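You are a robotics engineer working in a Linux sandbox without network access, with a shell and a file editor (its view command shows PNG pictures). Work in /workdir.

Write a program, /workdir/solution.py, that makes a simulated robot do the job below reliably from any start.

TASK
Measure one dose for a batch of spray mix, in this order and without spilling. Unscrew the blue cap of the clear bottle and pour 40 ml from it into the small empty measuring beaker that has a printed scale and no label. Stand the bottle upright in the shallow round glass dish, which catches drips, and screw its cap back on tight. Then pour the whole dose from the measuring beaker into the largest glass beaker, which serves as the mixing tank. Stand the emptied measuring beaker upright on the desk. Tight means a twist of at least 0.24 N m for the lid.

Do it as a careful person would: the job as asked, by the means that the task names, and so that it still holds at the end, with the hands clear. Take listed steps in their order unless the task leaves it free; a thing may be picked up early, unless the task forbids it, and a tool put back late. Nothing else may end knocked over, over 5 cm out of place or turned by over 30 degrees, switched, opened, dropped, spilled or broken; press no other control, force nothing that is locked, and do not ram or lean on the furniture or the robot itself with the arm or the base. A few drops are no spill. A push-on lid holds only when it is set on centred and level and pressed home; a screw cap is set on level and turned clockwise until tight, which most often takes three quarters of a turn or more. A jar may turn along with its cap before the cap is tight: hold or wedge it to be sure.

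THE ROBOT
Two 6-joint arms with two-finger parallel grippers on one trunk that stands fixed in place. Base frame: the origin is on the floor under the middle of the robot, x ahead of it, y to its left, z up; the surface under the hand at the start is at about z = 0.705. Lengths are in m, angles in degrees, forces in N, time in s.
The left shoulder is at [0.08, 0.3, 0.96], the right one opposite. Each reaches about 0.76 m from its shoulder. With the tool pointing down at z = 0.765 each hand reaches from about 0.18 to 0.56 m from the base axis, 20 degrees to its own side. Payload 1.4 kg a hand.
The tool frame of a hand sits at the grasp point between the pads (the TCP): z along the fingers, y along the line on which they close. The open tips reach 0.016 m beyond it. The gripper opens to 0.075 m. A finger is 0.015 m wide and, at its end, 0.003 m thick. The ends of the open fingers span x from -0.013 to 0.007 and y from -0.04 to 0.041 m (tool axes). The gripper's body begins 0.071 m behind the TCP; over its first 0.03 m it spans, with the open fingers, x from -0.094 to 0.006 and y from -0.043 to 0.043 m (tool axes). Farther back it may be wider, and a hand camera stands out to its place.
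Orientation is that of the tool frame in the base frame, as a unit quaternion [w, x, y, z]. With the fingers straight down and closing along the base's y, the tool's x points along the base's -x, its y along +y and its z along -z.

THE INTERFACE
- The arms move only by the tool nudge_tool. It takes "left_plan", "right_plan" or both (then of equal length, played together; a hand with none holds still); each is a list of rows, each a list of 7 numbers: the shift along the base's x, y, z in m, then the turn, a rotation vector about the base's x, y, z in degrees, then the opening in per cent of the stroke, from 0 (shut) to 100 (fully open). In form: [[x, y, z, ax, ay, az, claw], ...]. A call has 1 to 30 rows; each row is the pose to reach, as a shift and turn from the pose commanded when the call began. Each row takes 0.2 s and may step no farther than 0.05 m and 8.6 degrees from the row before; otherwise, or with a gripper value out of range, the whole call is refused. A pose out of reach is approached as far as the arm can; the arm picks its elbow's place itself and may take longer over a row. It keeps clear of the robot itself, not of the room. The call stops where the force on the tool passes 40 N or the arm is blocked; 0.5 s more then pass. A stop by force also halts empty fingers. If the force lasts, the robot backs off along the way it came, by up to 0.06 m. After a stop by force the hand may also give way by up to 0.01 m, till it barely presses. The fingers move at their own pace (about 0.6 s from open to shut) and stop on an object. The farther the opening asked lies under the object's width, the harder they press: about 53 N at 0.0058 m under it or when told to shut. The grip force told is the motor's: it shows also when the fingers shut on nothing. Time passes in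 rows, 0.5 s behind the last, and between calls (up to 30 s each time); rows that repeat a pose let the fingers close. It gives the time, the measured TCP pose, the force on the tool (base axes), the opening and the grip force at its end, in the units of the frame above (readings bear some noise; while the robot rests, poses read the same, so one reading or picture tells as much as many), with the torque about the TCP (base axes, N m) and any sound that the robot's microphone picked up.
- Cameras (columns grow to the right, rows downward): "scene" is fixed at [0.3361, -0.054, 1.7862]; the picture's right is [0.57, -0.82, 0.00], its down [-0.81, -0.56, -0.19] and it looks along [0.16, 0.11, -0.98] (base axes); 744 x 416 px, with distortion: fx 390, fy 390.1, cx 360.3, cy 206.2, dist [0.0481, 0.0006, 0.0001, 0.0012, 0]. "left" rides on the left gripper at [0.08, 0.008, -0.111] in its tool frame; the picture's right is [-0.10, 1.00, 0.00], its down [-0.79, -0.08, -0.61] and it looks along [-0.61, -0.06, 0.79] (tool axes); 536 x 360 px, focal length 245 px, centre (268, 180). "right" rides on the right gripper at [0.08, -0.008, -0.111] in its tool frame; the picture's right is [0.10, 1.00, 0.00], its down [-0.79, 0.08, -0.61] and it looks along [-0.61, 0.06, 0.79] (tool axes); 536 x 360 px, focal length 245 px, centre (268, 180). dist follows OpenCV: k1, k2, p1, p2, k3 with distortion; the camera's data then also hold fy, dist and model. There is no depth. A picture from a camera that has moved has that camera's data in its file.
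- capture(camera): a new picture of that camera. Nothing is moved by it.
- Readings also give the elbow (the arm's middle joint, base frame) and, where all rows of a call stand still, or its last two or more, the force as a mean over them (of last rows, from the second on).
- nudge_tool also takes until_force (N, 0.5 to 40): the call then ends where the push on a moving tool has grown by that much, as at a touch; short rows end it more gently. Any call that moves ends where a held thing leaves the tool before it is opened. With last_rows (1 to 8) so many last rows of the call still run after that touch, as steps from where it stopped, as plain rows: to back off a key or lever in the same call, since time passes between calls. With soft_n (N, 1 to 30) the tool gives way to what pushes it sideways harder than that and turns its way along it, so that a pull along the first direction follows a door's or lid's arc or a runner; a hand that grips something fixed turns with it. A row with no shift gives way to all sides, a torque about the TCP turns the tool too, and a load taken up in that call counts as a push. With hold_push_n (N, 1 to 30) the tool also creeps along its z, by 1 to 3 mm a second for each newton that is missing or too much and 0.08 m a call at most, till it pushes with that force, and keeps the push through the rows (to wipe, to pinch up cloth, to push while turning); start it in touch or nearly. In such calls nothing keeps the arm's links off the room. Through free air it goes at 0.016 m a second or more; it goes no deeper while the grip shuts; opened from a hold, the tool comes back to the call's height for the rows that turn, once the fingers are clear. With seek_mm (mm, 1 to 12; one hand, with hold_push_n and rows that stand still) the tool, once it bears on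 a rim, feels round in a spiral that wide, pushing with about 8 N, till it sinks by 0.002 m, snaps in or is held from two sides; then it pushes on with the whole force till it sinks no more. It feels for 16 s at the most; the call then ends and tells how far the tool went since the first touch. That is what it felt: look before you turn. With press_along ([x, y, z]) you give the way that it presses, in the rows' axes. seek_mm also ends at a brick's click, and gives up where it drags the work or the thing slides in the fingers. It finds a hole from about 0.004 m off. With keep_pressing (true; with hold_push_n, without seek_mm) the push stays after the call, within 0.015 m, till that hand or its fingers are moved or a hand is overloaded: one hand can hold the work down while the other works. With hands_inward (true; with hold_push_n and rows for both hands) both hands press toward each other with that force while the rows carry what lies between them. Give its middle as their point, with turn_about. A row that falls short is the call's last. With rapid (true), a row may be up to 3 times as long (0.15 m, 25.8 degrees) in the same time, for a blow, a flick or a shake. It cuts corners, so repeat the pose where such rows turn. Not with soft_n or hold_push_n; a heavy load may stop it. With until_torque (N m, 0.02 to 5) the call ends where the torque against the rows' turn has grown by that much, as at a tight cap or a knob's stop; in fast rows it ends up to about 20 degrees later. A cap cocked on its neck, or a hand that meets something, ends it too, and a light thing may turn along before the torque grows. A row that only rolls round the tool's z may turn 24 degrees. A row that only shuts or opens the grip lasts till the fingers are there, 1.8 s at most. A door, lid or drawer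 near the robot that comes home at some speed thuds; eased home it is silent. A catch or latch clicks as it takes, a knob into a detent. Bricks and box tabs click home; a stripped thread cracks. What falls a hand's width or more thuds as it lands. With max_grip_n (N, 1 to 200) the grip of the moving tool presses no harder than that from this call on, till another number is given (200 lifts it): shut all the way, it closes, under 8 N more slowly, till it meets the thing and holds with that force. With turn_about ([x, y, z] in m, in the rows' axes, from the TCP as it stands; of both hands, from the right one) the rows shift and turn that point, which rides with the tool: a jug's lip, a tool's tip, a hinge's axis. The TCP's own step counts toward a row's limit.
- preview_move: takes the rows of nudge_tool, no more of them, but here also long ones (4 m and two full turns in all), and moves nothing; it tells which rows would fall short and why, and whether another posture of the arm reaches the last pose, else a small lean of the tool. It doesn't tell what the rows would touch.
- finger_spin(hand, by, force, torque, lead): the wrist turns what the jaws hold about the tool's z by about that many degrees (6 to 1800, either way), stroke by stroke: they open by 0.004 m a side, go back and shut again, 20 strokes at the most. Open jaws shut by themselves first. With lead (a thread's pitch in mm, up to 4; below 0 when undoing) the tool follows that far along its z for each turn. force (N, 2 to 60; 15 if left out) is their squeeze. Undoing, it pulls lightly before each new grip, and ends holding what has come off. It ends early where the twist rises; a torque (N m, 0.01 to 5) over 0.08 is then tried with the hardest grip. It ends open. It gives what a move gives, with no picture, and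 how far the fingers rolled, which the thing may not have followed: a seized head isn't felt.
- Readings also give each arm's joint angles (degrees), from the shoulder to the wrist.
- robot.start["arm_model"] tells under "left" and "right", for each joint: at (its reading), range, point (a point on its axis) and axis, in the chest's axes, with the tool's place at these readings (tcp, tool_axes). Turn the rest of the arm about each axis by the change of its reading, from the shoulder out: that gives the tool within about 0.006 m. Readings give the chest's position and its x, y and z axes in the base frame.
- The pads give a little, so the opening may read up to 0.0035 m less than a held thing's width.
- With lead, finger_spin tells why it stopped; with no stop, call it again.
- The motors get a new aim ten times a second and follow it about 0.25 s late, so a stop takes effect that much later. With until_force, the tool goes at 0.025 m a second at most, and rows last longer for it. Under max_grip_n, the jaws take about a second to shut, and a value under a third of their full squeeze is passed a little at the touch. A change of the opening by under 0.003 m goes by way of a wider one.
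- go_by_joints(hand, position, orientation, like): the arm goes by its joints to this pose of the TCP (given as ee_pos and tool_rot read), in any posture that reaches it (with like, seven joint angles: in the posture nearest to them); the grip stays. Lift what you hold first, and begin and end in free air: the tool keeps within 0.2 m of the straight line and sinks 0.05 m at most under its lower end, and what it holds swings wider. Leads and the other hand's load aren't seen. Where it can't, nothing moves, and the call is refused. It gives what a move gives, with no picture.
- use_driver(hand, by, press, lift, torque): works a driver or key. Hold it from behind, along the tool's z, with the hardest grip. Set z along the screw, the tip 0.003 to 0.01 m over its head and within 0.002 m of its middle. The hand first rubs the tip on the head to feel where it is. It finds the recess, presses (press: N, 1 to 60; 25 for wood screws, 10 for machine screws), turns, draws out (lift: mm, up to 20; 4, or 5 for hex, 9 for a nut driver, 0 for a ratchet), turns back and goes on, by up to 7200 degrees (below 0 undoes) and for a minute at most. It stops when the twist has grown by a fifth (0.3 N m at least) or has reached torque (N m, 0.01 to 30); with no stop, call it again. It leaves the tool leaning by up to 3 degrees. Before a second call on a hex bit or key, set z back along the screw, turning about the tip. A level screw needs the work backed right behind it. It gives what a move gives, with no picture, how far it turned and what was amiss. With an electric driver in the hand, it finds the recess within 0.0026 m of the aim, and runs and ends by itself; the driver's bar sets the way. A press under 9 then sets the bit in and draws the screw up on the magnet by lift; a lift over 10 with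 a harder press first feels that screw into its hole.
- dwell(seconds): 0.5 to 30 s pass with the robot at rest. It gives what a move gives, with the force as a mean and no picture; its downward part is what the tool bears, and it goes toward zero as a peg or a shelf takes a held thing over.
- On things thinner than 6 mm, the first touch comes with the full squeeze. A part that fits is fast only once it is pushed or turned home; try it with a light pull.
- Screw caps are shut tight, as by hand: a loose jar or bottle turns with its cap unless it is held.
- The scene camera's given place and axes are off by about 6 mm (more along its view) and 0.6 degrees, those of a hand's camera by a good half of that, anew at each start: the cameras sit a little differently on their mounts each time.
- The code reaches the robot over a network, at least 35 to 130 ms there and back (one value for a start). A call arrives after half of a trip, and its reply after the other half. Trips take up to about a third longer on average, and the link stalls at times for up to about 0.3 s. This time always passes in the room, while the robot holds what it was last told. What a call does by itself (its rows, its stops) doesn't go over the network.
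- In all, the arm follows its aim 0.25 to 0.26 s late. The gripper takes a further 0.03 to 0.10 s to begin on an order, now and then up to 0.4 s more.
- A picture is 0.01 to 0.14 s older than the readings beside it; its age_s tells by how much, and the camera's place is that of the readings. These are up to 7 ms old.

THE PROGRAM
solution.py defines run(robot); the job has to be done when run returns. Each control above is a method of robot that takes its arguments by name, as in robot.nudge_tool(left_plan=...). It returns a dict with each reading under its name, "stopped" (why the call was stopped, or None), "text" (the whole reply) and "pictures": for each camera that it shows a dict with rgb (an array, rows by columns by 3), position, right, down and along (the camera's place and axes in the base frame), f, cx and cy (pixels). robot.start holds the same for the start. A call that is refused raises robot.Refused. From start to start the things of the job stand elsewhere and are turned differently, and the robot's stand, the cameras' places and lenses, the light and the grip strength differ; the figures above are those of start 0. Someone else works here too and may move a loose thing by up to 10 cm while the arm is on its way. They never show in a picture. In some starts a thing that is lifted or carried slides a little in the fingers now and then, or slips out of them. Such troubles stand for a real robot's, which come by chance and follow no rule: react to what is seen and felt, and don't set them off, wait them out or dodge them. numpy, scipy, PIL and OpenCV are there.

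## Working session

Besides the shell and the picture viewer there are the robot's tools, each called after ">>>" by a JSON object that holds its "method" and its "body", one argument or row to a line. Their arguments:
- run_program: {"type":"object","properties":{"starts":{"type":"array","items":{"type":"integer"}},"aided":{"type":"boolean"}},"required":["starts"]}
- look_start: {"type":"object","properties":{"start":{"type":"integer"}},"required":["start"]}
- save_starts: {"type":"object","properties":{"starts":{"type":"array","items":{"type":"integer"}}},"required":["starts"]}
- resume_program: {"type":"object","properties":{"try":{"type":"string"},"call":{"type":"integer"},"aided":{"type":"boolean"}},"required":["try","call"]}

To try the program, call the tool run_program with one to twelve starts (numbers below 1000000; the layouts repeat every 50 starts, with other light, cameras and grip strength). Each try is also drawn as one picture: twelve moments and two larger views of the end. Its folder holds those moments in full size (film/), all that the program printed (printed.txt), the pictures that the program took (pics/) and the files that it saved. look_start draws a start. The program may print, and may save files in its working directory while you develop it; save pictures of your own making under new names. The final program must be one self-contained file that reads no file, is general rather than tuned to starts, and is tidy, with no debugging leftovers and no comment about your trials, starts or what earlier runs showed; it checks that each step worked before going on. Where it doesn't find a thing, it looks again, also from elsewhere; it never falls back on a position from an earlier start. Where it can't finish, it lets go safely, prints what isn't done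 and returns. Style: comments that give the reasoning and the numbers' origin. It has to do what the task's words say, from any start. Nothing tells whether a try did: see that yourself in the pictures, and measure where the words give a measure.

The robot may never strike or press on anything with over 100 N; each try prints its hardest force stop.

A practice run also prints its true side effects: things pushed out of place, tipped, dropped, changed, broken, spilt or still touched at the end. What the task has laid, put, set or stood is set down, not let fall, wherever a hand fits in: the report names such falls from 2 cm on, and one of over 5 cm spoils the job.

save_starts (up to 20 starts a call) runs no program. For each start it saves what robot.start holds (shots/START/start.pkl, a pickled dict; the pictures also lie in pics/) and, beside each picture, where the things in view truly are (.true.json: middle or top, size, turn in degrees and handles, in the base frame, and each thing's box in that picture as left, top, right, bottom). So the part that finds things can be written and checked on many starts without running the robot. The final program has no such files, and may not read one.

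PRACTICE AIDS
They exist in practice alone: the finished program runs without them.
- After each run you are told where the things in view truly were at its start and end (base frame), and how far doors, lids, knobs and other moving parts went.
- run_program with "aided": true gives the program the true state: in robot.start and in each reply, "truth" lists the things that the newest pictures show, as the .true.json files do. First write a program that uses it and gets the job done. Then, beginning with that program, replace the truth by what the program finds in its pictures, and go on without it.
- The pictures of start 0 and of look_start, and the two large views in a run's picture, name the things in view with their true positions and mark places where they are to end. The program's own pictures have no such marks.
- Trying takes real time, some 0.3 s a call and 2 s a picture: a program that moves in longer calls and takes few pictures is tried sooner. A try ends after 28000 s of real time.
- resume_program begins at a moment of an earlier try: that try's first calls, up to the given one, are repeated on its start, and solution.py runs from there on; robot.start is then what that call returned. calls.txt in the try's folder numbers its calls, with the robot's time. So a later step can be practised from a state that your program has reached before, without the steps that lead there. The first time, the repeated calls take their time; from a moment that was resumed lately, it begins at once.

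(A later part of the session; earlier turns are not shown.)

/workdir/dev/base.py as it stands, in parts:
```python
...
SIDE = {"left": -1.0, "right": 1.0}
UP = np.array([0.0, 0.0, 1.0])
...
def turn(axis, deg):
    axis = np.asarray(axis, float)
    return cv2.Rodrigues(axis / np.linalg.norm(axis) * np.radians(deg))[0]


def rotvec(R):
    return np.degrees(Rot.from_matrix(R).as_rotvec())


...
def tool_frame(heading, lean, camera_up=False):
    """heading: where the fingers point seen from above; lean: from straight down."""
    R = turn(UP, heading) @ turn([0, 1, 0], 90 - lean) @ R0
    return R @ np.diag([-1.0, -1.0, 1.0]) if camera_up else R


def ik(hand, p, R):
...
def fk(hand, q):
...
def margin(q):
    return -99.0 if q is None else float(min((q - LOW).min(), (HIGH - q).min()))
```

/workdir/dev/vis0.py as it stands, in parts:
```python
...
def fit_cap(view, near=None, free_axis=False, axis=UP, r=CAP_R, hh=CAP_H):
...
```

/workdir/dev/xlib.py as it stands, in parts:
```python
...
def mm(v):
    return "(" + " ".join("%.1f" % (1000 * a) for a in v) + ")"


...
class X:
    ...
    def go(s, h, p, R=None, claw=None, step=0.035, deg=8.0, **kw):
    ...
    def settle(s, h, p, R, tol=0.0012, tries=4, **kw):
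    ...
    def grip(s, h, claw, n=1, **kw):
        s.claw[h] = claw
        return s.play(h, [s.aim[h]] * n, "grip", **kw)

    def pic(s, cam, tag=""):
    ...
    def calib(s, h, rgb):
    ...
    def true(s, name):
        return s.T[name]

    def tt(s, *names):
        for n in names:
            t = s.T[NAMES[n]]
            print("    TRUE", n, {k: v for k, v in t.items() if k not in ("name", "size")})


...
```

```bash
cd /workdir; head -c 3000 runs/003_start7/printed.txt; cat > dev/mont.py <<'E'
import sys,cv2,glob,numpy as np
# usage: mont.py cols scale crop(x0,y0,x1,y1 or -) flip files...
cols=int(sys.argv[1]);sc=float(sys.argv[2]);crop=sys.argv[3];flip=sys.argv[4]=='1'
ims=[]
for f in sys.argv[5:]:
    im=cv2.imread(f)
    if flip and im.shape[1]==536: im=im[::-1,::-1]
    if crop!='-':
        x0,y0,x1,y1=map(int,crop.split(','));im=im[y0:y1,x0:x1]
    im=cv2.resize(im,None,fx=sc,fy=sc,interpolation=cv2.INTER_CUBIC if sc>=1 else cv2.INTER_AREA)
    cv2.putText(im,f.split('/')[-1][:-4],(3,12),0,0.45,(0,255,255),1);ims.append(im)
h=max(i.shape[0] for i in ims);w=max(i.shape[1] for i in ims)
ims=[cv2.copyMakeBorder(i,0,h-i.shape[0],0,w-i.shape[1],cv2.BORDER_CONSTANT) for i in ims]
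while len(ims)%cols: ims.append(ims[0]*0)
cv2.imwrite('/workdir/pics/z.png',np.vstack([np.hstack(ims[i:i+cols]) for i in range(0,len(ims),cols)]))
E
cd runs/003_start7; python3 ../../dev/mont.py 2 1.5 - 1 p017*.png p018*.png p020*.png p024*.png
```

```text
calib left (1.7 -0.1 -0.3) bad 0.0
calib right (-3.4 0.4 5.2) bad 0.1
1 r go t 1.0 (396.0 -299.8 928.2) lag (-1.5 0.2 -6.4) (-0.1 1.0 -0.1) q (0.3 25.4 85.4 70.0 90.4 -0.2) F (-3.0 -0.7 -2.6) T [0.03, -0.03, -0.04] o 0.0748 0.0  1.3s
2 l go t 2.2 (397.1 301.3 959.5) lag (-0.2 0.4 -5.8) (0.1 0.8 0.1) q (-0.4 25.0 78.7 77.0 89.6 -0.3) F (3.9 0.1 -1.3) T [-0.02, -0.05, -0.02] o 0.075 0.2  1.2s
3 r go t 3.8 (380.7 -155.6 892.8) lag (0.7 1.4 -0.2) (0.6 0.4 0.0) q (24.0 17.5 103.3 50.5 101.4 53.1) F (-0.7 -0.5 0.7) T [0.04, 0.04, 0.11] o 0.0748 0.1  1.7s
4 pic right cap 1.0s
calib right (-3.5 0.3 4.8) bad 0.8
5 pic right cap 0.7s
cap (-1.0 2.2 1.8) (np.float64(0.6342106360499713), 159)
[ 51.81    11.9021 128.8784 -10.4909  83.735   -5.2855]
6 l go t 6.6 (316.2 -15.6 961.7) lag (1.2 1.4 3.7) (-0.3 -0.0 0.4) q (48.1 -2.0 122.9 9.3 81.1 -7.3) F (1.8 -0.1 3.1) T [0.03, 0.1, 0.06] o 0.075 0.0  2.6s
7 l go t 7.8 (316.9 -48.2 882.1) lag (1.9 -1.2 4.1) (-0.3 -0.3 -0.2) q (51.6 11.6 128.3 -10.0 83.4 -5.6) F (-0.2 1.8 2.4) T [0.1, 0.08, -0.06] o 0.075 0.0  2.1s
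8 r go t 8.8 (380.6 -155.4 869.1) lag (1.9 1.1 4.1) (0.5 -0.5 -0.1) q (24.5 18.4 107.9 44.1 102.5 53.7) F (-3.7 -3.1 -0.1) T [0.11, -0.01, 0.11] o 0.0748 0.0  1.2s
9 r go t 9.6 (378.3 -155.7 863.3) lag (1.2 0.1 2.6) (0.2 -0.4 -0.3) q (24.6 19.4 107.9 44.2 102.5 53.7) F (-4.2 -2.0 0.2) T [0.02, -0.07, 0.0] o 0.0748 0.1  0.9s
10 r go t 10.3 (378.1 -155.8 863.2) lag (0.3 -0.9 1.0) (-0.1 -0.1 -0.1) q (24.5 19.4 107.9 44.2 102.3 53.5) F (-1.3 -0.9 -0.9) T [0.03, -0.04, -0.05] o 0.0748 0.2  0.8s
11 r go t 11.1 (379.0 -155.2 863.3) lag (0.3 -1.3 -0.5) (-0.3 -0.0 -0.1) q (24.5 19.4 107.8 44.1 102.2 53.5) F (0.1 0.5 0.3) T [-0.03, -0.02, 0.0] o 0.0748 0.1  0.8s
    settled (-0.0 -0.4 -1.5)
12 pic right cap 0.9s
cap (2.3 1.3 -3.7) (np.float64(0.1988681318214276), 174)
13 r go t 12.0 (384.8 -152.8 842.5) lag (2.8 1.5 4.7) (-0.1 -0.7 -0.1) q (24.5 21.9 109.6 39.0 102.2 53.5) F (1.1 0.2 3.0) T [-0.02, 0.05, 0.03] o 0.0748 0.0  0.9s
14 r go t 12.8 (381.0 -155.9 836.7) lag (1.5 1.3 4.1) (-0.1 -0.8 -0.1) q (24.3 22.2 110.7 38.2 102.2 53.5) F (-0.8 0.7 1.8) T [-0.06, 0.04, -0.04] o 0.0748 0.1  1.6s
15 r go t 13.6 (380.5 -156.8 834.4) lag (-0.3 0.2 1.2) (-0.0 -0.3 -0.4) q (24.0 22.5 110.7 38.2 101.8 53.4) F (-3.0 -1.7 0.1) T [-0.04, -0.03, -0.03] o 0.0748 0.1  0.8s
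16 r go t 14.3 (381.2 -156.6 835.4) lag (-1.4 -0.8 -0.6) (0.1 0.0 -0.5) q (24.0 22.5 110.5 38.3 101.9 53.1) F (-1.9 0.3 -0.8) T [-0.01, -0.05, -0.06] o 0.0748 0.0  0.9s
    settled (-1.1 -0.9 -1.9)
17 pic right at 0.9s
18 pic left at 1.3s
19 r grip t 15.7 (381.3 -156.4 835.4) lag (-1.3 -0.6 -0.6) (0.0 0.0 -0.2) q (24.0 22.5 110.4 38.3 101.9 52.9) F (-3.6 -1.4 0.6) T [0.0, -0.06, -0.02] o 0.0325 55.1  1.6s
20 pic left shut 1.0s
    TRUE bottle {'centre': [0.38, -0.157, 0.772], 'yaw': -118.0, 'tilt': 0, 'foot_top_z': [0.705, 0.838]}
    TRUE lid {'centre': [0.38, -0.157, 0.834], 'yaw': -118.0, 'tilt': 0, 'foot_top_z': [0.825, 0.842]}
21 r press t 18.4 (381.9 -156.
```

View /workdir/pics/z.png

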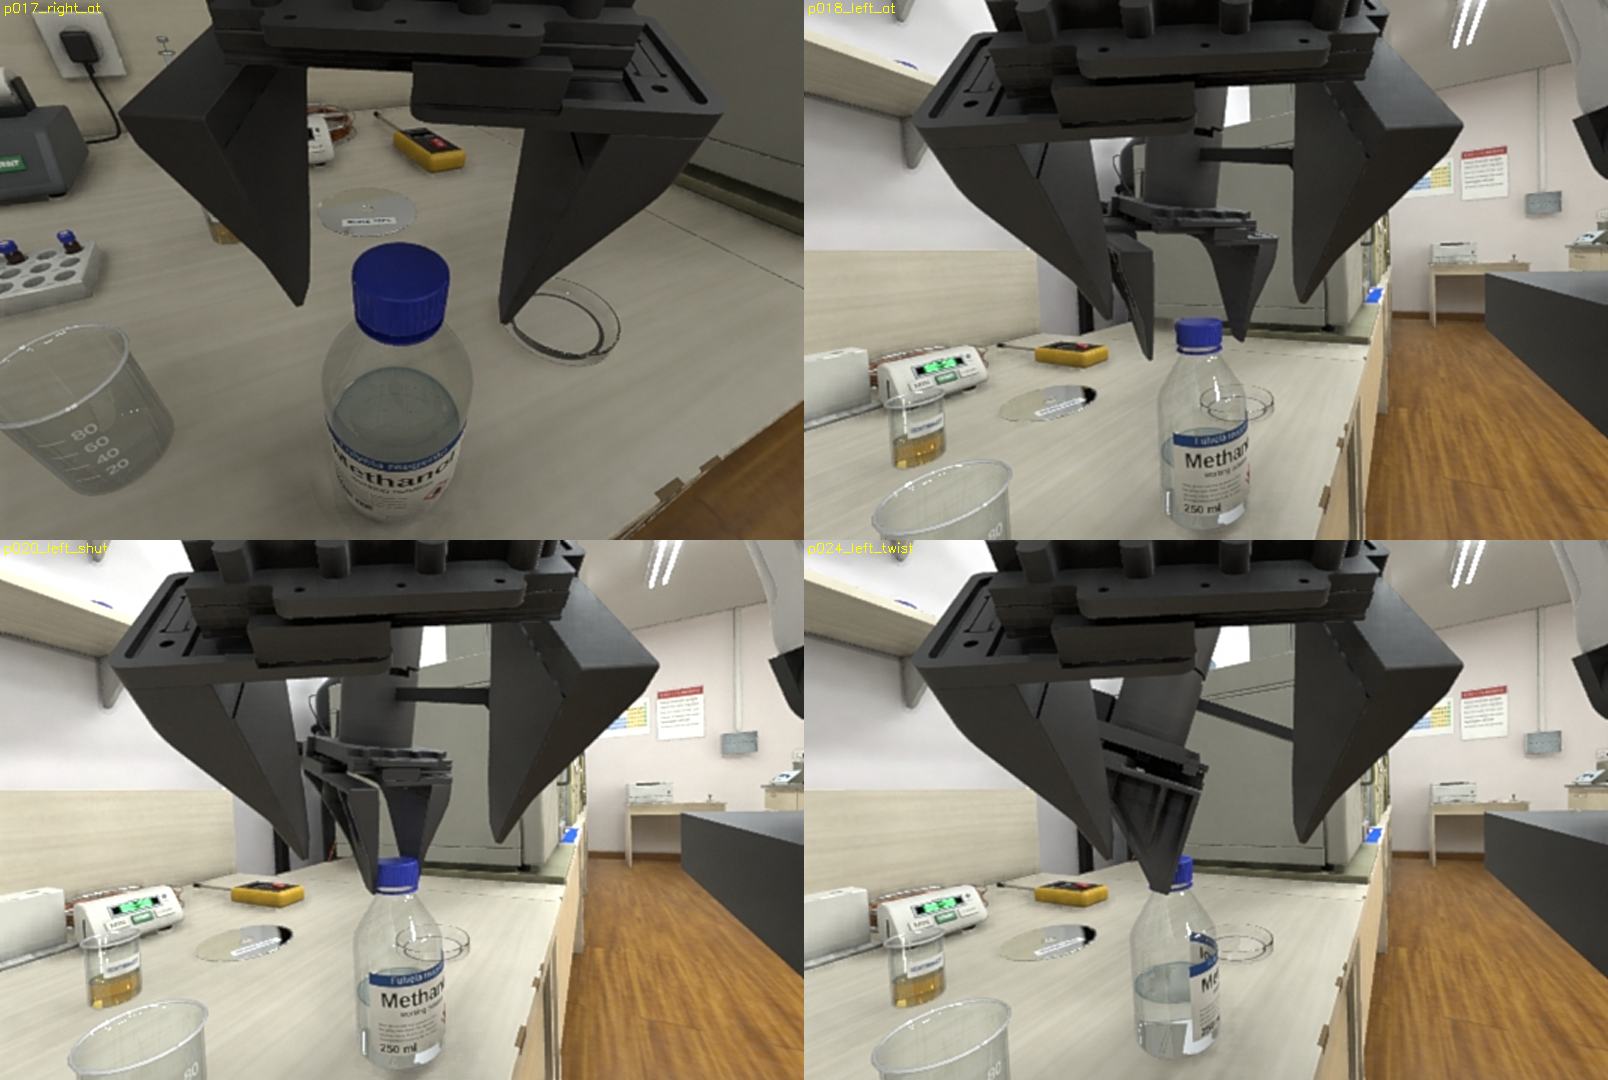

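```bash
cd /workdir
cd dev; cat > coll.py <<'E'


def hand_balls(hand, opening):
    o = opening / 2
    b = []
    for s in (-1, 1):
        b += [(-0.003, s * (o + 0.002), 0.010, 0.007), (-0.008, s * (o + 0.004), -0.010, 0.010),
              (-0.005, s * (o + 0.009), -0.030, 0.011), (-0.025, s * (o + 0.007), -0.030, 0.010),
              (-0.008, s * (o + 0.016), -0.055, 0.014), (-0.040, s * (o + 0.014), -0.055, 0.014)]
    b += [(x, y, -0.083, 0.012) for x in (-0.006, -0.03, -0.058, -0.082) for y in (-0.031, -0.01, 0.01, 0.031)]
    b += [(-0.044, 0, z, 0.034) for z in (-0.11, -0.138, -0.166)]
    y = -0.008 * SIDE[hand]
    b += [(0.086, y, -0.119, 0.021), (0.055, y, -0.125, 0.01), (0.03, y, -0.13, 0.01), (0.005, y, -0.135, 0.01)]
    return np.array(b)


def balls(hand, q, opening=0.075):
    p, R, (sh, el, w5, w6) = fk(hand, q)
    b = hand_balls(hand, opening)
    b[:, :3] = p + b[:, :3] @ R.T
    arm = [np.r_[(w5 + w6) / 2, 0.042], np.r_[w5, 0.04]]
    arm += [np.r_[w5 + (el - w5) * k / 6, 0.04] for k in range(1, 7)]
    return np.vstack([b, arm])


def gap_balls(a, b):
    return float((np.linalg.norm(a[:, None, :3] - b[None, :, :3], axis=2) - a[:, None, 3] - b[None, :, 3]).min())


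def gap_posts(b, posts):
    """posts: rows of x, y, radius, top."""
    if not len(posts):
        return 1.0
    posts = np.asarray(posts)
    side = np.linalg.norm(b[:, None, :2] - posts[None, :, :2], axis=2) - posts[:, 2]
    over = b[:, None, 2] - posts[:, 3]
    d = np.where((side > 0) & (over > 0), np.hypot(side, over), np.maximum(side, over))
    return float((d - b[:, None, 3]).min())
E
cat > t4.py <<'E'
exec(open('base.py').read()+open('coll.py').read())
# hand-hand clearance and joint margins for capping at several spots
for P in ([0.33,-0.15],[0.38,-0.157],[0.42,-0.16],[0.40,-0.21],[0.47,-0.17]):
  print(P,'dist left %.3f'%np.hypot(P[0]-.06,P[1]-.3))
  for leanR,zR in ((63,0.772),(68,0.778)):
    for hR in (60,75,90):
        qR=ik('right',np.array(P+[zR]),tool_frame(hR,leanR))
        if margin(qR)<5: continue
        bR=balls('right',qR,0.064)
        for leanL in (20,35,50):
            s=''
            for hL in range(-130,11,10):
                q=ik('left',np.array(P+[0.838]),tool_frame(hL,leanL))
                q2=ik('left',np.array(P+[0.865]),tool_frame(hL,leanL))
                s+='   .' if min(margin(q),margin(q2))<5 or min(q[2],q2[2])<35 else '%4d'%(1000*gap_balls(balls('left',q,0.046),bR))
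            print('   R',leanR,hR,'m%2d'%margin(qR),'L',leanL,s)
print(' '*21,''.join('%4d'%h for h in range(-130,11,10)))
E
python3 t4.py
```

```text
[0.33, -0.15] dist left 0.525
   R 63 60 m11 L 20    .   .  -2  -4  -5 -10 -12 -12 -13 -13 -15 -14 -13 -15   .
   R 63 60 m11 L 35    6   9   6   2  -1  -3  -7 -10 -14 -20 -17 -14 -16 -12 -14
   R 63 60 m11 L 50    7   8   7   8   6   1  -1  -3  -7 -12 -18 -17 -11 -13 -17
   R 63 75 m20 L 20    .   .   0   0  -3  -4  -8 -11 -12 -13 -11 -15 -15 -12   .
   R 63 75 m20 L 35    0   4   8   8   4   0  -2  -5  -9 -11 -17 -20 -14 -16 -14
   R 63 75 m20 L 50    8   7   8   8   7   8   4   0  -2  -5  -9 -16 -19 -13 -12
   R 63 90 m25 L 20    .   .  -4  -2   1  -2  -4  -5 -10 -12 -12 -13 -13 -15   .
   R 63 90 m25 L 35   -3  -1   2   6   9   6   2  -1  -3  -7 -10 -14 -20 -17 -14
   R 63 90 m25 L 50    1   6   8   7   8   7   8   6   1  -1  -3  -7 -12 -18 -17
   R 68 60 m 8 L 20    .   .   2  -1  -2  -5  -6  -6  -9 -11 -15 -15 -14 -16   .
   R 68 60 m 8 L 35    8   8   8   9   7   4   1  -1  -6 -13 -16 -17 -23 -17 -21
   R 68 60 m 8 L 50   10  10  10  10  11  10   7   3   0  -6 -15 -20 -14 -17 -14
   R 68 75 m19 L 20    .   .   4   4   0  -2  -3  -6  -6  -8  -9 -13 -16 -12   .
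   R 68 75 m19 L 35   10   8   8   8   8  10   5   2   0  -2 -10 -15 -14 -20 -21
   R 68 75 m19 L 50   11  10   9   9  10  11  11   9   5   1  -1 -10 -18 -18 -15
   R 68 90 m20 L 20    .   .  -1   2   7   2  -1  -2  -5  -6  -6  -9 -11 -15   .
   R 68 90 m20 L 35    4   7   9   8   8   8   9   7   4   1  -1  -6 -13 -16 -17
   R 68 90 m20 L 50   10  11  10  10  10  10  10  11  10   7   3   0  -6 -15 -20
[0.38, -0.157] dist left 0.558
   R 63 60 m22 L 20    .   .   .   .   .   .   .   .   .   .   .   .   .   .   .
   R 63 60 m22 L 35    .   .   6   2  -1  -3  -7 -10 -14 -20 -17 -14 -16 -12   .
   R 63 60 m22 L 50    .   8   7   8   6   1  -1  -3  -7 -12 -18 -17 -11 -13 -17
   R 63 75 m30 L 20    .   .   .   .   .   .   .   .   .   .   .   .   .   .   .
   R 63 75 m30 L 35    .   .   8   8   4   0  -2  -5  -9 -11 -17 -20 -14 -16   .
   R 63 75 m30 L 50    .   7   8   8   7   8   4   0  -2  -5  -9 -16 -19 -13 -12
   R 63 90 m25 L 20    .   .   .   .   .   .   .   .   .   .   .   .   .   .   .
   R 63 90 m25 L 35    .   .   2   6   9   6   2  -1  -3  -7 -10 -14 -20 -17   .
   R 63 90 m25 L 50    .   6   8   7   8   7   8   6   1  -1  -3  -7 -12 -18 -17
   R 68 60 m20 L 20    .   .   .   .   .   .   .   .   .   .   .   .   .   .   .
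   R 68 60 m20 L 35    .   .   8   9   7   4   1  -1  -6 -13 -16 -17 -23 -17   .
   R 68 60 m20 L 50    .  10  10  10  11  10   7   3   0  -6 -15 -20 -14 -17 -14
   R 68 75 m25 L 20    .   .   .   .   .   .   .   .   .   .   .   .   .   .   .
   R 68 75 m25 L 35    .   .   8   8   8  10   5   2   0  -2 -10 -15 -14 -20   .
   R 68 75 m25 L 50    .  10   9   9  10  11  11   9   5   1  -1 -10 -18 -18 -15
   R 68 90 m20 L 20    .   .   .   .   .   .   .   .   .   .   .   .   .   .   .
   R 68 90 m20 L 35    .   .   9   8   8   8   9   7   4   1  -1  -6 -13 -16   .
   R 68 90 m20 L 50    .  11  10  10  10  10  10  11  10   7   3   0  -6 -15 -20
[0.42, -0.16] dist left 0.584
   R 63 60 m32 L 20    .   .   .   .   .   .   .   .   .   .   .   .   .   .   .
   R 63 60 m32 L 35    .   .   .   .  -1  -3  -7 -10 -14 -20 -17 -14 -16   .   .
   R 63 60 m32 L 50    .   .   7   8   6   1  -1  -3  -7 -12 -18 -17 -11 -13   .
   R 63 75 m29 L 20    .   .   .   .   .   .   .   .   .   .   .   .   .   .   .
   R 63 75 m29 L 35    .   .   .   .   4   0  -2  -5  -9 -11 -17 -20 -14   .   .
   R 63 75 m29 L 50    .   .   8   8   7   8   4   0  -2  -5  -9 -16 -19 -13   .
   R 63 90 m25 L 20    .   .   .   .   .   .   .   .   .   .   .   .   .   .   .
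   R 63 90 m25 L 35    .   .   .   .   9   6   2  -1  -3  -7 -10 -14 -20   .   .
   R 63 90 m25 L 50    .   .   8   7   8   7   8   6   1  -1  -3  -7 -12 -18   .
   R 68 60 m30 L 20    .   .   .   .   .   .   .   .   .   .   .   .   .   .   .
   R 68 60 m30 L 35    .   .   .   .   7   4   1  -1  -6 -13 -16 -17 -23   .   .
   R 68 60 m30 L 50    .   .  10  10  11  10   7   3   0  -6 -15 -20 -14 -17   .
   R 68 75 m25 L 20    .   .   .   .   .   .   .   .   .   .   .   .   .   .   .
   R 68 75 m25 L 35    .   .   .   .   8  10   5   2   0  -2 -10 -15 -14   .   .
   R 68 75 m25 L 50    .   .   9   9  10  11  11   9   5   1  -1 -10 -18 -18   .
   R 68 90 m20 L 20    .   .   .   .   .   .   .   .   .   .   .   .   .   .   .
   R 68 90 m20 L 35    .   .   .   .   8   8   9   7   4   1  -1  -6 -13   .   .
   R 68 90 m20 L 50    .   .  10  10  10  10  10  11  10   7   3   0  -6 -15   .
[0.4, -0.21] dist left 0.613
   R 63 60 m29 L 20    .   .   .   .   .   .   .   .   .   .   .   .   .   .   .
   R 63 60 m29 L 35    .   .   .   .   .   .   .   .   .   .   .   .   .   .   .
   R 63 60 m29 L 50    .   .   .   8   6   1  -1  -3  -7 -12 -18 -17 -11   .   .
   R 63 75 m26 L 20    .   .   .   .   .   .   .   .   .   .   .   .   .   .   .
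   R 63 75 m26 L 35    .   .   .   .   .   .   .   .   .   .   .   .   .   .   .
   R 63 75 m26 L 50    .   .   .   8   7   8   4   0  -2  -5  -9 -16 -19   .   .
   R 63 90 m14 L 20    .   .   .   .   .   .   .   .   .   .   .   .   .   .   .
   R 63 90 m14 L 35    .   .   .   .   .   .   .   .   .   .   .   .   .   .   .
   R 63 90 m14 L 50    .   .   .   7   8   7   8   6   1  -1  -3  -7 -12   .   .
   R 68 60 m27 L 20    .   .   .   .   .   .   .   .   .   .   .   .   .   .   .
   R 68 60 m27 L 35    .   .   .   .   .   .   .   .   .   .   .   .   .   .   .
   R 68 60 m27 L 50    .   .   .  10  11  10   7   3   0  -6 -15 -20 -14   .   .
   R 68 75 m21 L 20    .   .   .   .   .   .   .   .   .   .   .   .   .   .   .
   R 68 75 m21 L 35    .   .   .   .   .   .   .   .   .   .   .   .   .   .   .
   R 68 75 m21 L 50    .   .   .   9  10  11  11   9   5   1  -1 -10 -18   .   .
   R 68 90 m 7 L 20    .   .   .   .   .   .   .   .   .   .   .   .   .   .   .
   R 68 90 m 7 L 35    .   .   .   .   .   .   .   .   .   .   .   .   .   .   .
   R 68 90 m 7 L 50    .   .   .  10  10  10  10  11  10   7   3   0  -6   .   .
[0.47, -0.17] dist left 0.624
   R 63 60 m39 L 20    .   .   .   .   .   .   .   .   .   .   .   .   .   .   .
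   R 63 60 m39 L 35    .   .   .   .   .   .   .   .   .   .   .   .   .   .   .
   R 63 60 m39 L 50    .   .   .   .   6   1  -1  -3  -7 -12 -18 -17 -11   .   .
   R 63 75 m29 L 20    .   .   .   .   .   .   .   .   .   .   .   .   .   .   .
   R 63 75 m29 L 35    .   .   .   .   .   .   .   .   .   .   .   .   .   .   .
   R 63 75 m29 L 50    .   .   .   .   7   8   4   0  -2  -5  -9 -16 -19   .   .
   R 63 90 m25 L 20    .   .   .   .   .   .   .   .   .   .   .   .   .   .   .
   R 63 90 m25 L 35    .   .   .   .   .   .   .   .   .   .   .   .   .   .   .
   R 63 90 m25 L 50    .   .   .   .   8   7   8   6   1  -1  -3  -7 -12   .   .
   R 68 60 m36 L 20    .   .   .   .   .   .   .   .   .   .   .   .   .   .   .
   R 68 60 m36 L 35    .   .   .   .   .   .   .   .   .   .   .   .   .   .   .
   R 68 60 m36 L 50    .   .   .   .  11  10   7   3   0  -6 -15 -20 -14   .   .
   R 68 75 m24 L 20    .   .   .   .   .   .   .   .   .   .   .   .   .   .   .
   R 68 75 m24 L 35    .   .   .   .   .   .   .   .   .   .   .   .   .   .   .
   R 68 75 m24 L 50    .   .   .   .  10  11  11   9   5   1  -1 -10 -18   .   .
   R 68 90 m20 L 20    .   .   .   .   .   .   .   .   .   .   .   .   .   .   .
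   R 68 90 m20 L 35    .   .   .   .   .   .   .   .   .   .   .   .   .   .   .
   R 68 90 m20 L 50    .   .   .   .  10  10  10  11  10   7   3   0  -6   .   .
                      -130-120-110-100 -90 -80 -70 -60 -50 -40 -30 -20 -10   0  10
```

```bash
cd /workdir/dev; cat > t5.py <<'E'
exec(open('base.py').read()+open('coll.py').read())
for P in ([0.38,-0.157],[0.42,-0.2],[0.47,-0.17]):
  print(P,'dist left %.3f'%np.hypot(P[0]-.06,P[1]-.3))
  for leanR,zR in ((60,0.765),(68,0.779)):
    for hR in (90,105,120):
        qR=ik('right',np.array(P+[zR]),tool_frame(hR,leanR,True))
        if margin(qR)<5: continue
        bR=balls('right',qR,0.064)
        for leanL in (30,45,60):
            s=''
            for hL in range(-130,11,10):
                q=ik('left',np.array(P+[0.838]),tool_frame(hL,leanL))
                q2=ik('left',np.array(P+[0.865]),tool_frame(hL,leanL))
                s+='   .' if min(margin(q),margin(q2))<5 or min(q[2],q2[2])<35 else '%4d'%(1000*gap_balls(balls('left',q,0.046),bR))
            print('   R',leanR,'%3d'%hR,'m%2d'%margin(qR),'L',leanL,s)
print(' '*22,''.join('%4d'%h for h in range(-130,11,10)))
E
python3 t5.py
cat > e3.py <<'E'

def probe(x, h, poses):
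    p0, R0_ = x.aim[h]
    rows = [[*map(float, p - p0), *map(float, rotvec(R @ R0_.T)), float(x.claw[h])] for p, R in poses]
    r = x.robot.preview_move(**{h + "_plan": rows})
    print("PREVIEW", r["text"][:900], [k for k in r])


def run(robot):
    x = X(robot)
    for h in SIDE:
        x.calib(h, robot.start["pictures"][h]["rgb"])
    cap = np.array(x.true("lid")["centre"])
    x.go("right", x.aim["right"][0] + [0, 0, 0.05])
    x.go("left", x.aim["left"][0] + [0, 0, 0.08])
    R = tool_frame(85, 68)
    fwd = turn(UP, 85) @ [1, 0, 0]
    g = np.array([cap[0], cap[1], 0.778])
    x.go("right", g - 0.07 * fwd + [0, 0, 0.12], R)
    x.settle("right", g - 0.07 * fwd + [0, 0, 0.01], R, tries=2)
    v = x.pic("right", "pre")
    c = fit_cap(v, cap, hh=0.02)
    print("cap", mm(c[0] - cap), c[1:])
    g = c[0] + [0, 0, 0.778 - 0.831]
    x.settle("right", g - 0.05 * fwd, R, tries=3)
    v = x.pic("right", "pre")
    c = fit_cap(v, cap, hh=0.02)
    print("cap", mm(c[0] - cap), c[1:])
    g = c[0] + [0, 0, 0.778 - 0.831]
    x.settle("right", g - 0.035 * fwd, R, tries=2)
    x.go("right", x.aim["right"][0] + 0.041 * fwd, step=0.008)
    x.pic("right", "in")
    x.tt("bottle")
    x.grip("right", 0)
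    x.pic("right", "shut")
    x.tt("bottle")
    RL = tool_frame(-100, 45)
    fl = turn(UP, -100) @ [1, 0, 0]
    x.go("left", cap - 0.05 * fl + [0, 0, 0.12], RL)
    x.settle("left", cap - 0.04 * fl + [0, 0, 0.03], RL, tries=2)
    v = x.pic("left", "pre")
    x.pic("scene")
    c = fit_cap(v, cap, hh=0.02)
    print("cap", mm(c[0] - cap), c[1:])
    g = c[0] + [0, 0, 0.005] - 0.003 * fl
    x.claw["left"] = 62
    x.settle("left", g, RL, tries=3)
    x.pic("left", "at")
    probe(x, "left", [(g, tool_frame(hd, 45)) for hd in range(-100, 1, 5)])
    probe(x, "left", [(g, tool_frame(-100, ln)) for ln in range(45, 10, -5)])
    probe(x, "left", [(g + [0, -0.005 * k, 0], RL) for k in range(12)])
E
cat base.py vis0.py coll.py xlib.py e3.py > ../solution.py
```

```text
[0.38, -0.157] dist left 0.558
   R 60  90 m28 L 30    .   .   .  27  25  19  12   6   0  -5  -9 -11 -10   .   .
   R 60  90 m28 L 45    .  32  37  42  39  35  30  23  17  10   4  -2  -7 -10 -12
   R 60  90 m28 L 60    .  42  45  46  46  45  40  35  30  25  19  11   3  -4 -12
   R 60 105 m32 L 30    .   .   .  19  25  27  22  16   9   3  -2  -7 -10   .   .
   R 60 105 m32 L 45    .  24  30  35  39  42  37  32  27  20  14   7   1  -4  -9
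   R 60 105 m32 L 60    .  35  40  45  45  46  46  42  38  32  27  22  15   7   0
   R 60 120 m15 L 30    .   .   .   9  16  22  27  25  19  12   6   0  -5   .   .
   R 60 120 m15 L 45    .  14  20  27  32  37  42  39  35  30  23  17  10   4  -2
   R 60 120 m15 L 60    .  27  33  38  42  45  46  46  45  40  35  30  25  19  11
   R 68  90 m20 L 30    .   .   .  33  34  33  28  22  16  11   7   6   6   .   .
   R 68  90 m20 L 45    .  35  35  35  36  35  35  35  33  26  20  14   9   6   5
   R 68  90 m20 L 60    .  38  37  37  38  37  37  38  39  41  34  26  18  10   4
   R 68 105 m26 L 30    .   .   .  32  33  34  34  31  25  19  13   9   6   .   .
   R 68 105 m26 L 45    .  37  36  35  35  35  35  35  35  36  29  23  17  11   7
   R 68 105 m26 L 60    .  40  38  37  37  37  37  37  37  38  40  38  30  22  14
[0.42, -0.2] dist left 0.616
   R 60  90 m29 L 30    .   .   .   .   .   .   .   .   .   .   .   .   .   .   .
   R 60  90 m29 L 45    .   .   .   .  39  35  30  23  17  10   4  -2   .   .   .
   R 60  90 m29 L 60    .   .  45  46  46  45  40  35  30  25  19  11   3  -4   .
   R 60 105 m21 L 30    .   .   .   .   .   .   .   .   .   .   .   .   .   .   .
   R 60 105 m21 L 45    .   .   .   .  39  42  37  32  27  20  14   7   .   .   .
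   R 60 105 m21 L 60    .   .  40  45  45  46  46  42  38  32  27  22  15   7   .
   R 68  90 m22 L 30    .   .   .   .   .   .   .   .   .   .   .   .   .   .   .
   R 68  90 m22 L 45    .   .   .   .  36  35  35  35  33  26  20  14   .   .   .
   R 68  90 m22 L 60    .   .  37  37  38  37  37  38  39  41  34  26  18  10   .
   R 68 105 m 9 L 30    .   .   .   .   .   .   .   .   .   .   .   .   .   .   .
   R 68 105 m 9 L 45    .   .   .   .  35  35  35  35  35  36  29  23   .   .   .
   R 68 105 m 9 L 60    .   .  38  37  37  37  37  37  37  38  40  38  30  22   .
[0.47, -0.17] dist left 0.624
   R 60  90 m28 L 30    .   .   .   .   .   .   .   .   .   .   .   .   .   .   .
   R 60  90 m28 L 45    .   .   .   .   .  35  30  23  17  10   4  -2   .   .   .
   R 60  90 m28 L 60    .   .   .  46  46  45  40  35  30  25  19  11   3  -4   .
   R 60 105 m15 L 30    .   .   .   .   .   .   .   .   .   .   .   .   .   .   .
   R 60 105 m15 L 45    .   .   .   .   .  42  37  32  27  20  14   7   .   .   .
   R 60 105 m15 L 60    .   .   .  45  45  46  46  42  38  32  27  22  15   7   .
   R 68  90 m20 L 30    .   .   .   .   .   .   .   .   .   .   .   .   .   .   .
   R 68  90 m20 L 45    .   .   .   .   .  35  35  35  33  26  20  14   .   .   .
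   R 68  90 m20 L 60    .   .   .  37  38  37  37  38  39  41  34  26  18  10   .
                       -130-120-110-100 -90 -80 -70 -60 -50 -40 -30 -20 -10   0  10
```

>>> {"method": "run_program", "body": {
  "starts": [7],
  "aided": true
}}

```text
start 7: the program ran to its end; ended at 23 s after 27 calls; force stops 0; side effects: methanol bottle is still touched; picture: runs/004_start7/film.png
truly, at the start (base frame, m): working methanol bottle middle [0.38, -0.157, 0.771], turned -118.0 degrees; one hundred millilitre beaker middle [0.45, -0.02, 0.741], turned -90.0 degrees; petri dish middle [0.423, -0.32, 0.712], turned -28.0 degrees; large beaker middle [0.512, 0.293, 0.768], turned -79.0 degrees; preparation desk middle [0.7, 0.325, 0.354], turned -90.0 degrees; lid middle [0.38, -0.157, 0.833], turned -118.0 degrees; white bench wipe middle [0.644, 0.318, 0.708], its own corners [[0.57, 0.386, 0.708], [0.576, 0.249, 0.71], [0.714, 0.25, 0.708], [0.707, 0.388, 0.71]], 100% lying open; red-capped sample vial middle [0.62, 0.17, 0.725], turned -110.0 degrees; blank data disc middle [0.66, -0.25, 0.706], turned -107.0 degrees; green-capped standard vial middle [0.62, 0.13, 0.725], turned -101.0 degrees; sample vial middle [0.66, 0.17, 0.725], turned -72.0 degrees; sample vial middle [0.66, 0.15, 0.725], turned -85.0 degrees; white-capped blank vial middle [0.62, 0.09, 0.725], turned -74.0 degrees; sample vial middle [0.66, 0.13, 0.725], turned -98.0 degrees; solvent beaker middle [0.63, 0.52, 0.741], turned -90.0 degrees; vial rack of the day middle [0.64, 0.1, 0.714], turned -90.0 degrees
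truly, at the end (base frame, m): working methanol bottle middle [0.379, -0.165, 0.772], turned -119.0 degrees; one hundred millilitre beaker middle [0.45, -0.02, 0.741], turned -90.0 degrees; petri dish middle [0.423, -0.32, 0.712], turned -28.0 degrees; large beaker middle [0.512, 0.293, 0.768], turned -79.0 degrees; preparation desk middle [0.7, 0.325, 0.354], turned -90.0 degrees; lid middle [0.378, -0.165, 0.834], turned -119.0 degrees; extract beaker middle [0.66, -0.1, 0.735], turned -90.0 degrees; blank data disc middle [0.66, -0.25, 0.706], turned -107.0 degrees; sample vial middle [0.66, 0.03, 0.725], turned -96.0 degrees; white-capped blank vial middle [0.62, 0.09, 0.725], turned -74.0 degrees; sample vial middle [0.66, 0.07, 0.725], turned -70.0 degrees; vial rack of the day middle [0.64, 0.1, 0.714], turned -90.0 degrees; sample vial middle [0.66, 0.09, 0.725], turned -107.0 degrees; green-capped standard vial middle [0.62, 0.13, 0.725], turned -101.0 degrees; sample vial middle [0.66, 0.13, 0.725], turned -98.0 degrees; red-capped sample vial middle [0.62, 0.17, 0.725], turned -110.0 degrees
157, 0.771], 'yaw': -118.0, 'tilt': 0, 'foot_top_z': [0.705, 0.838]}
14 r grip t 14.9 (380.1 -142.3 782.9) lag (-0.0 0.3 -2.3) (0.3 0.1 -0.0) q (3.5 34.2 133.0 -8.4 22.8 -67.6) F (0.7 0.3 -0.2) T [0.15, -0.04, 0.01] o 0.0631 54.9  2.8s
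15 pic right shut 1.1s
    TRUE bottle {'centre': [0.378, -0.157, 0.772], 'yaw': -118.0, 'tilt': 1, 'foot_top_z': [0.705, 0.839]}
16 l go t 18.4 (388.8 -104.1 955.0) lag (0.1 3.7 2.0) (0.1 -0.2 0.5) q (43.0 37.3 66.7 47.0 54.1 -47.0) F (-7.0 4.6 -2.9) T [0.06, -0.04, 0.07] o 0.075 0.1  6.8s
17 l go t 19.6 (390.7 -119.9 868.5) lag (3.9 1.4 7.5) (-0.3 -0.8 0.4) q (44.1 43.2 77.0 29.8 54.2 -46.4) F (-0.8 2.1 1.8) T [0.07, 0.03, 0.02] o 0.075 0.0  3.2s
18 l go t 20.3 (384.7 -117.0 858.4) lag (1.6 2.0 2.9) (0.0 -0.5 0.2) q (44.3 43.5 78.6 29.3 54.2 -46.4) F (-2.9 3.2 0.5) T [0.02, -0.03, 0.02] o 0.075 0.1  1.8s
    settled (-2.2 0.6 -4.6)
19 pic left pre 1.3s
20 pic scene  1.7s
cap (-6.1 -13.8 2.2) (np.float64(0.09305633202650654), 26)
21 l go t 21.5 (375.1 -157.2 844.0) lag (2.3 12.6 6.7) (0.5 0.9 0.4) q (48.3 49.8 71.0 28.4 55.8 -41.2) F (-8.3 13.7 2.4) T [-0.45, -0.04, -0.23] o 0.0472 1.0  2.4s
22 l go t 22.3 (375.7 -159.2 842.7) lag (3.7 21.3 9.3) (1.4 2.3 1.0) q (48.4 50.4 70.0 28.9 56.3 -40.9) F (-5.3 15.6 3.7) T [-0.44, 0.19, -0.36] o 0.0468 0.2  1.8s
23 l go t 23.1 (377.8 -161.8 842.0) lag (7.1 27.3 11.1) (2.2 2.8 1.5) q (48.6 50.8 69.6 28.4 56.9 -41.2) F (-2.8 15.0 6.3) T [-0.68, 0.24, -0.4] o 0.047 0.8  1.9s
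    settled (3.4 6.0 1.8)
24 pic left at 1.3s
PREVIEW left hand would fall short: row 21 (row 21: the arm would meet the other arm; short by 0.0 m and 7.0 degrees; no clear posture reaches the last pose from here; it does with the tool turned by [-11.0, 0.0, -11.0] degrees about the base axes) ['stopped', 'text', 'left hand would fall short', 'truth', 'pictures']
PREVIEW left hand would fall short: row 6, 7 (row 6: the arm can't take that pose from this posture; short by 0.001 m and 4.0 degrees; no clear posture reaches the last pose from here; it does with the tool turned by [-12.0, -8.0, 3.0] degrees about the base axes) ['stopped', 'text', 'left hand would fall short', 'truth', 'pictures']
PREVIEW left hand would fall short: row 10, 11, 12 (row 10: the arm would meet the other arm; short by 0.005 m and 0.0 degrees; no clear posture reaches the last pose from here; it does with the tool turned by [-12.0, -6.0, 7.0] degrees about the base axes) ['stopped', 'text', 'left hand would fall short', 'truth', 'pictures']
```

```bash
cd /workdir/runs/004_start7; grep -E "^cap|settled|TRUE|^calib" printed.txt; python3 ../../dev/mont.py 3 1 - 1 p0*.png
```

```text
calib left (1.7 -0.1 -0.3) bad 0.0
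calib right (-3.4 0.4 5.2) bad 0.1
    settled (0.9 -0.5 -0.6)
cap (-0.0 4.7 0.4) (np.float64(0.19998206639621685), 43)
    settled (-0.2 -0.8 0.3)
cap (-0.6 7.0 1.5) (np.float64(0.24464329101834892), 55)
    settled (0.3 0.7 0.0)
    TRUE bottle {'centre': [0.38, -0.157, 0.771], 'yaw': -118.0, 'tilt': 0, 'foot_top_z': [0.705, 0.838]}
    TRUE bottle {'centre': [0.378, -0.157, 0.772], 'yaw': -118.0, 'tilt': 1, 'foot_top_z': [0.705, 0.839]}
    settled (-2.2 0.6 -4.6)
cap (-6.1 -13.8 2.2) (np.float64(0.09305633202650654), 26)
    settled (3.4 6.0 1.8)
```

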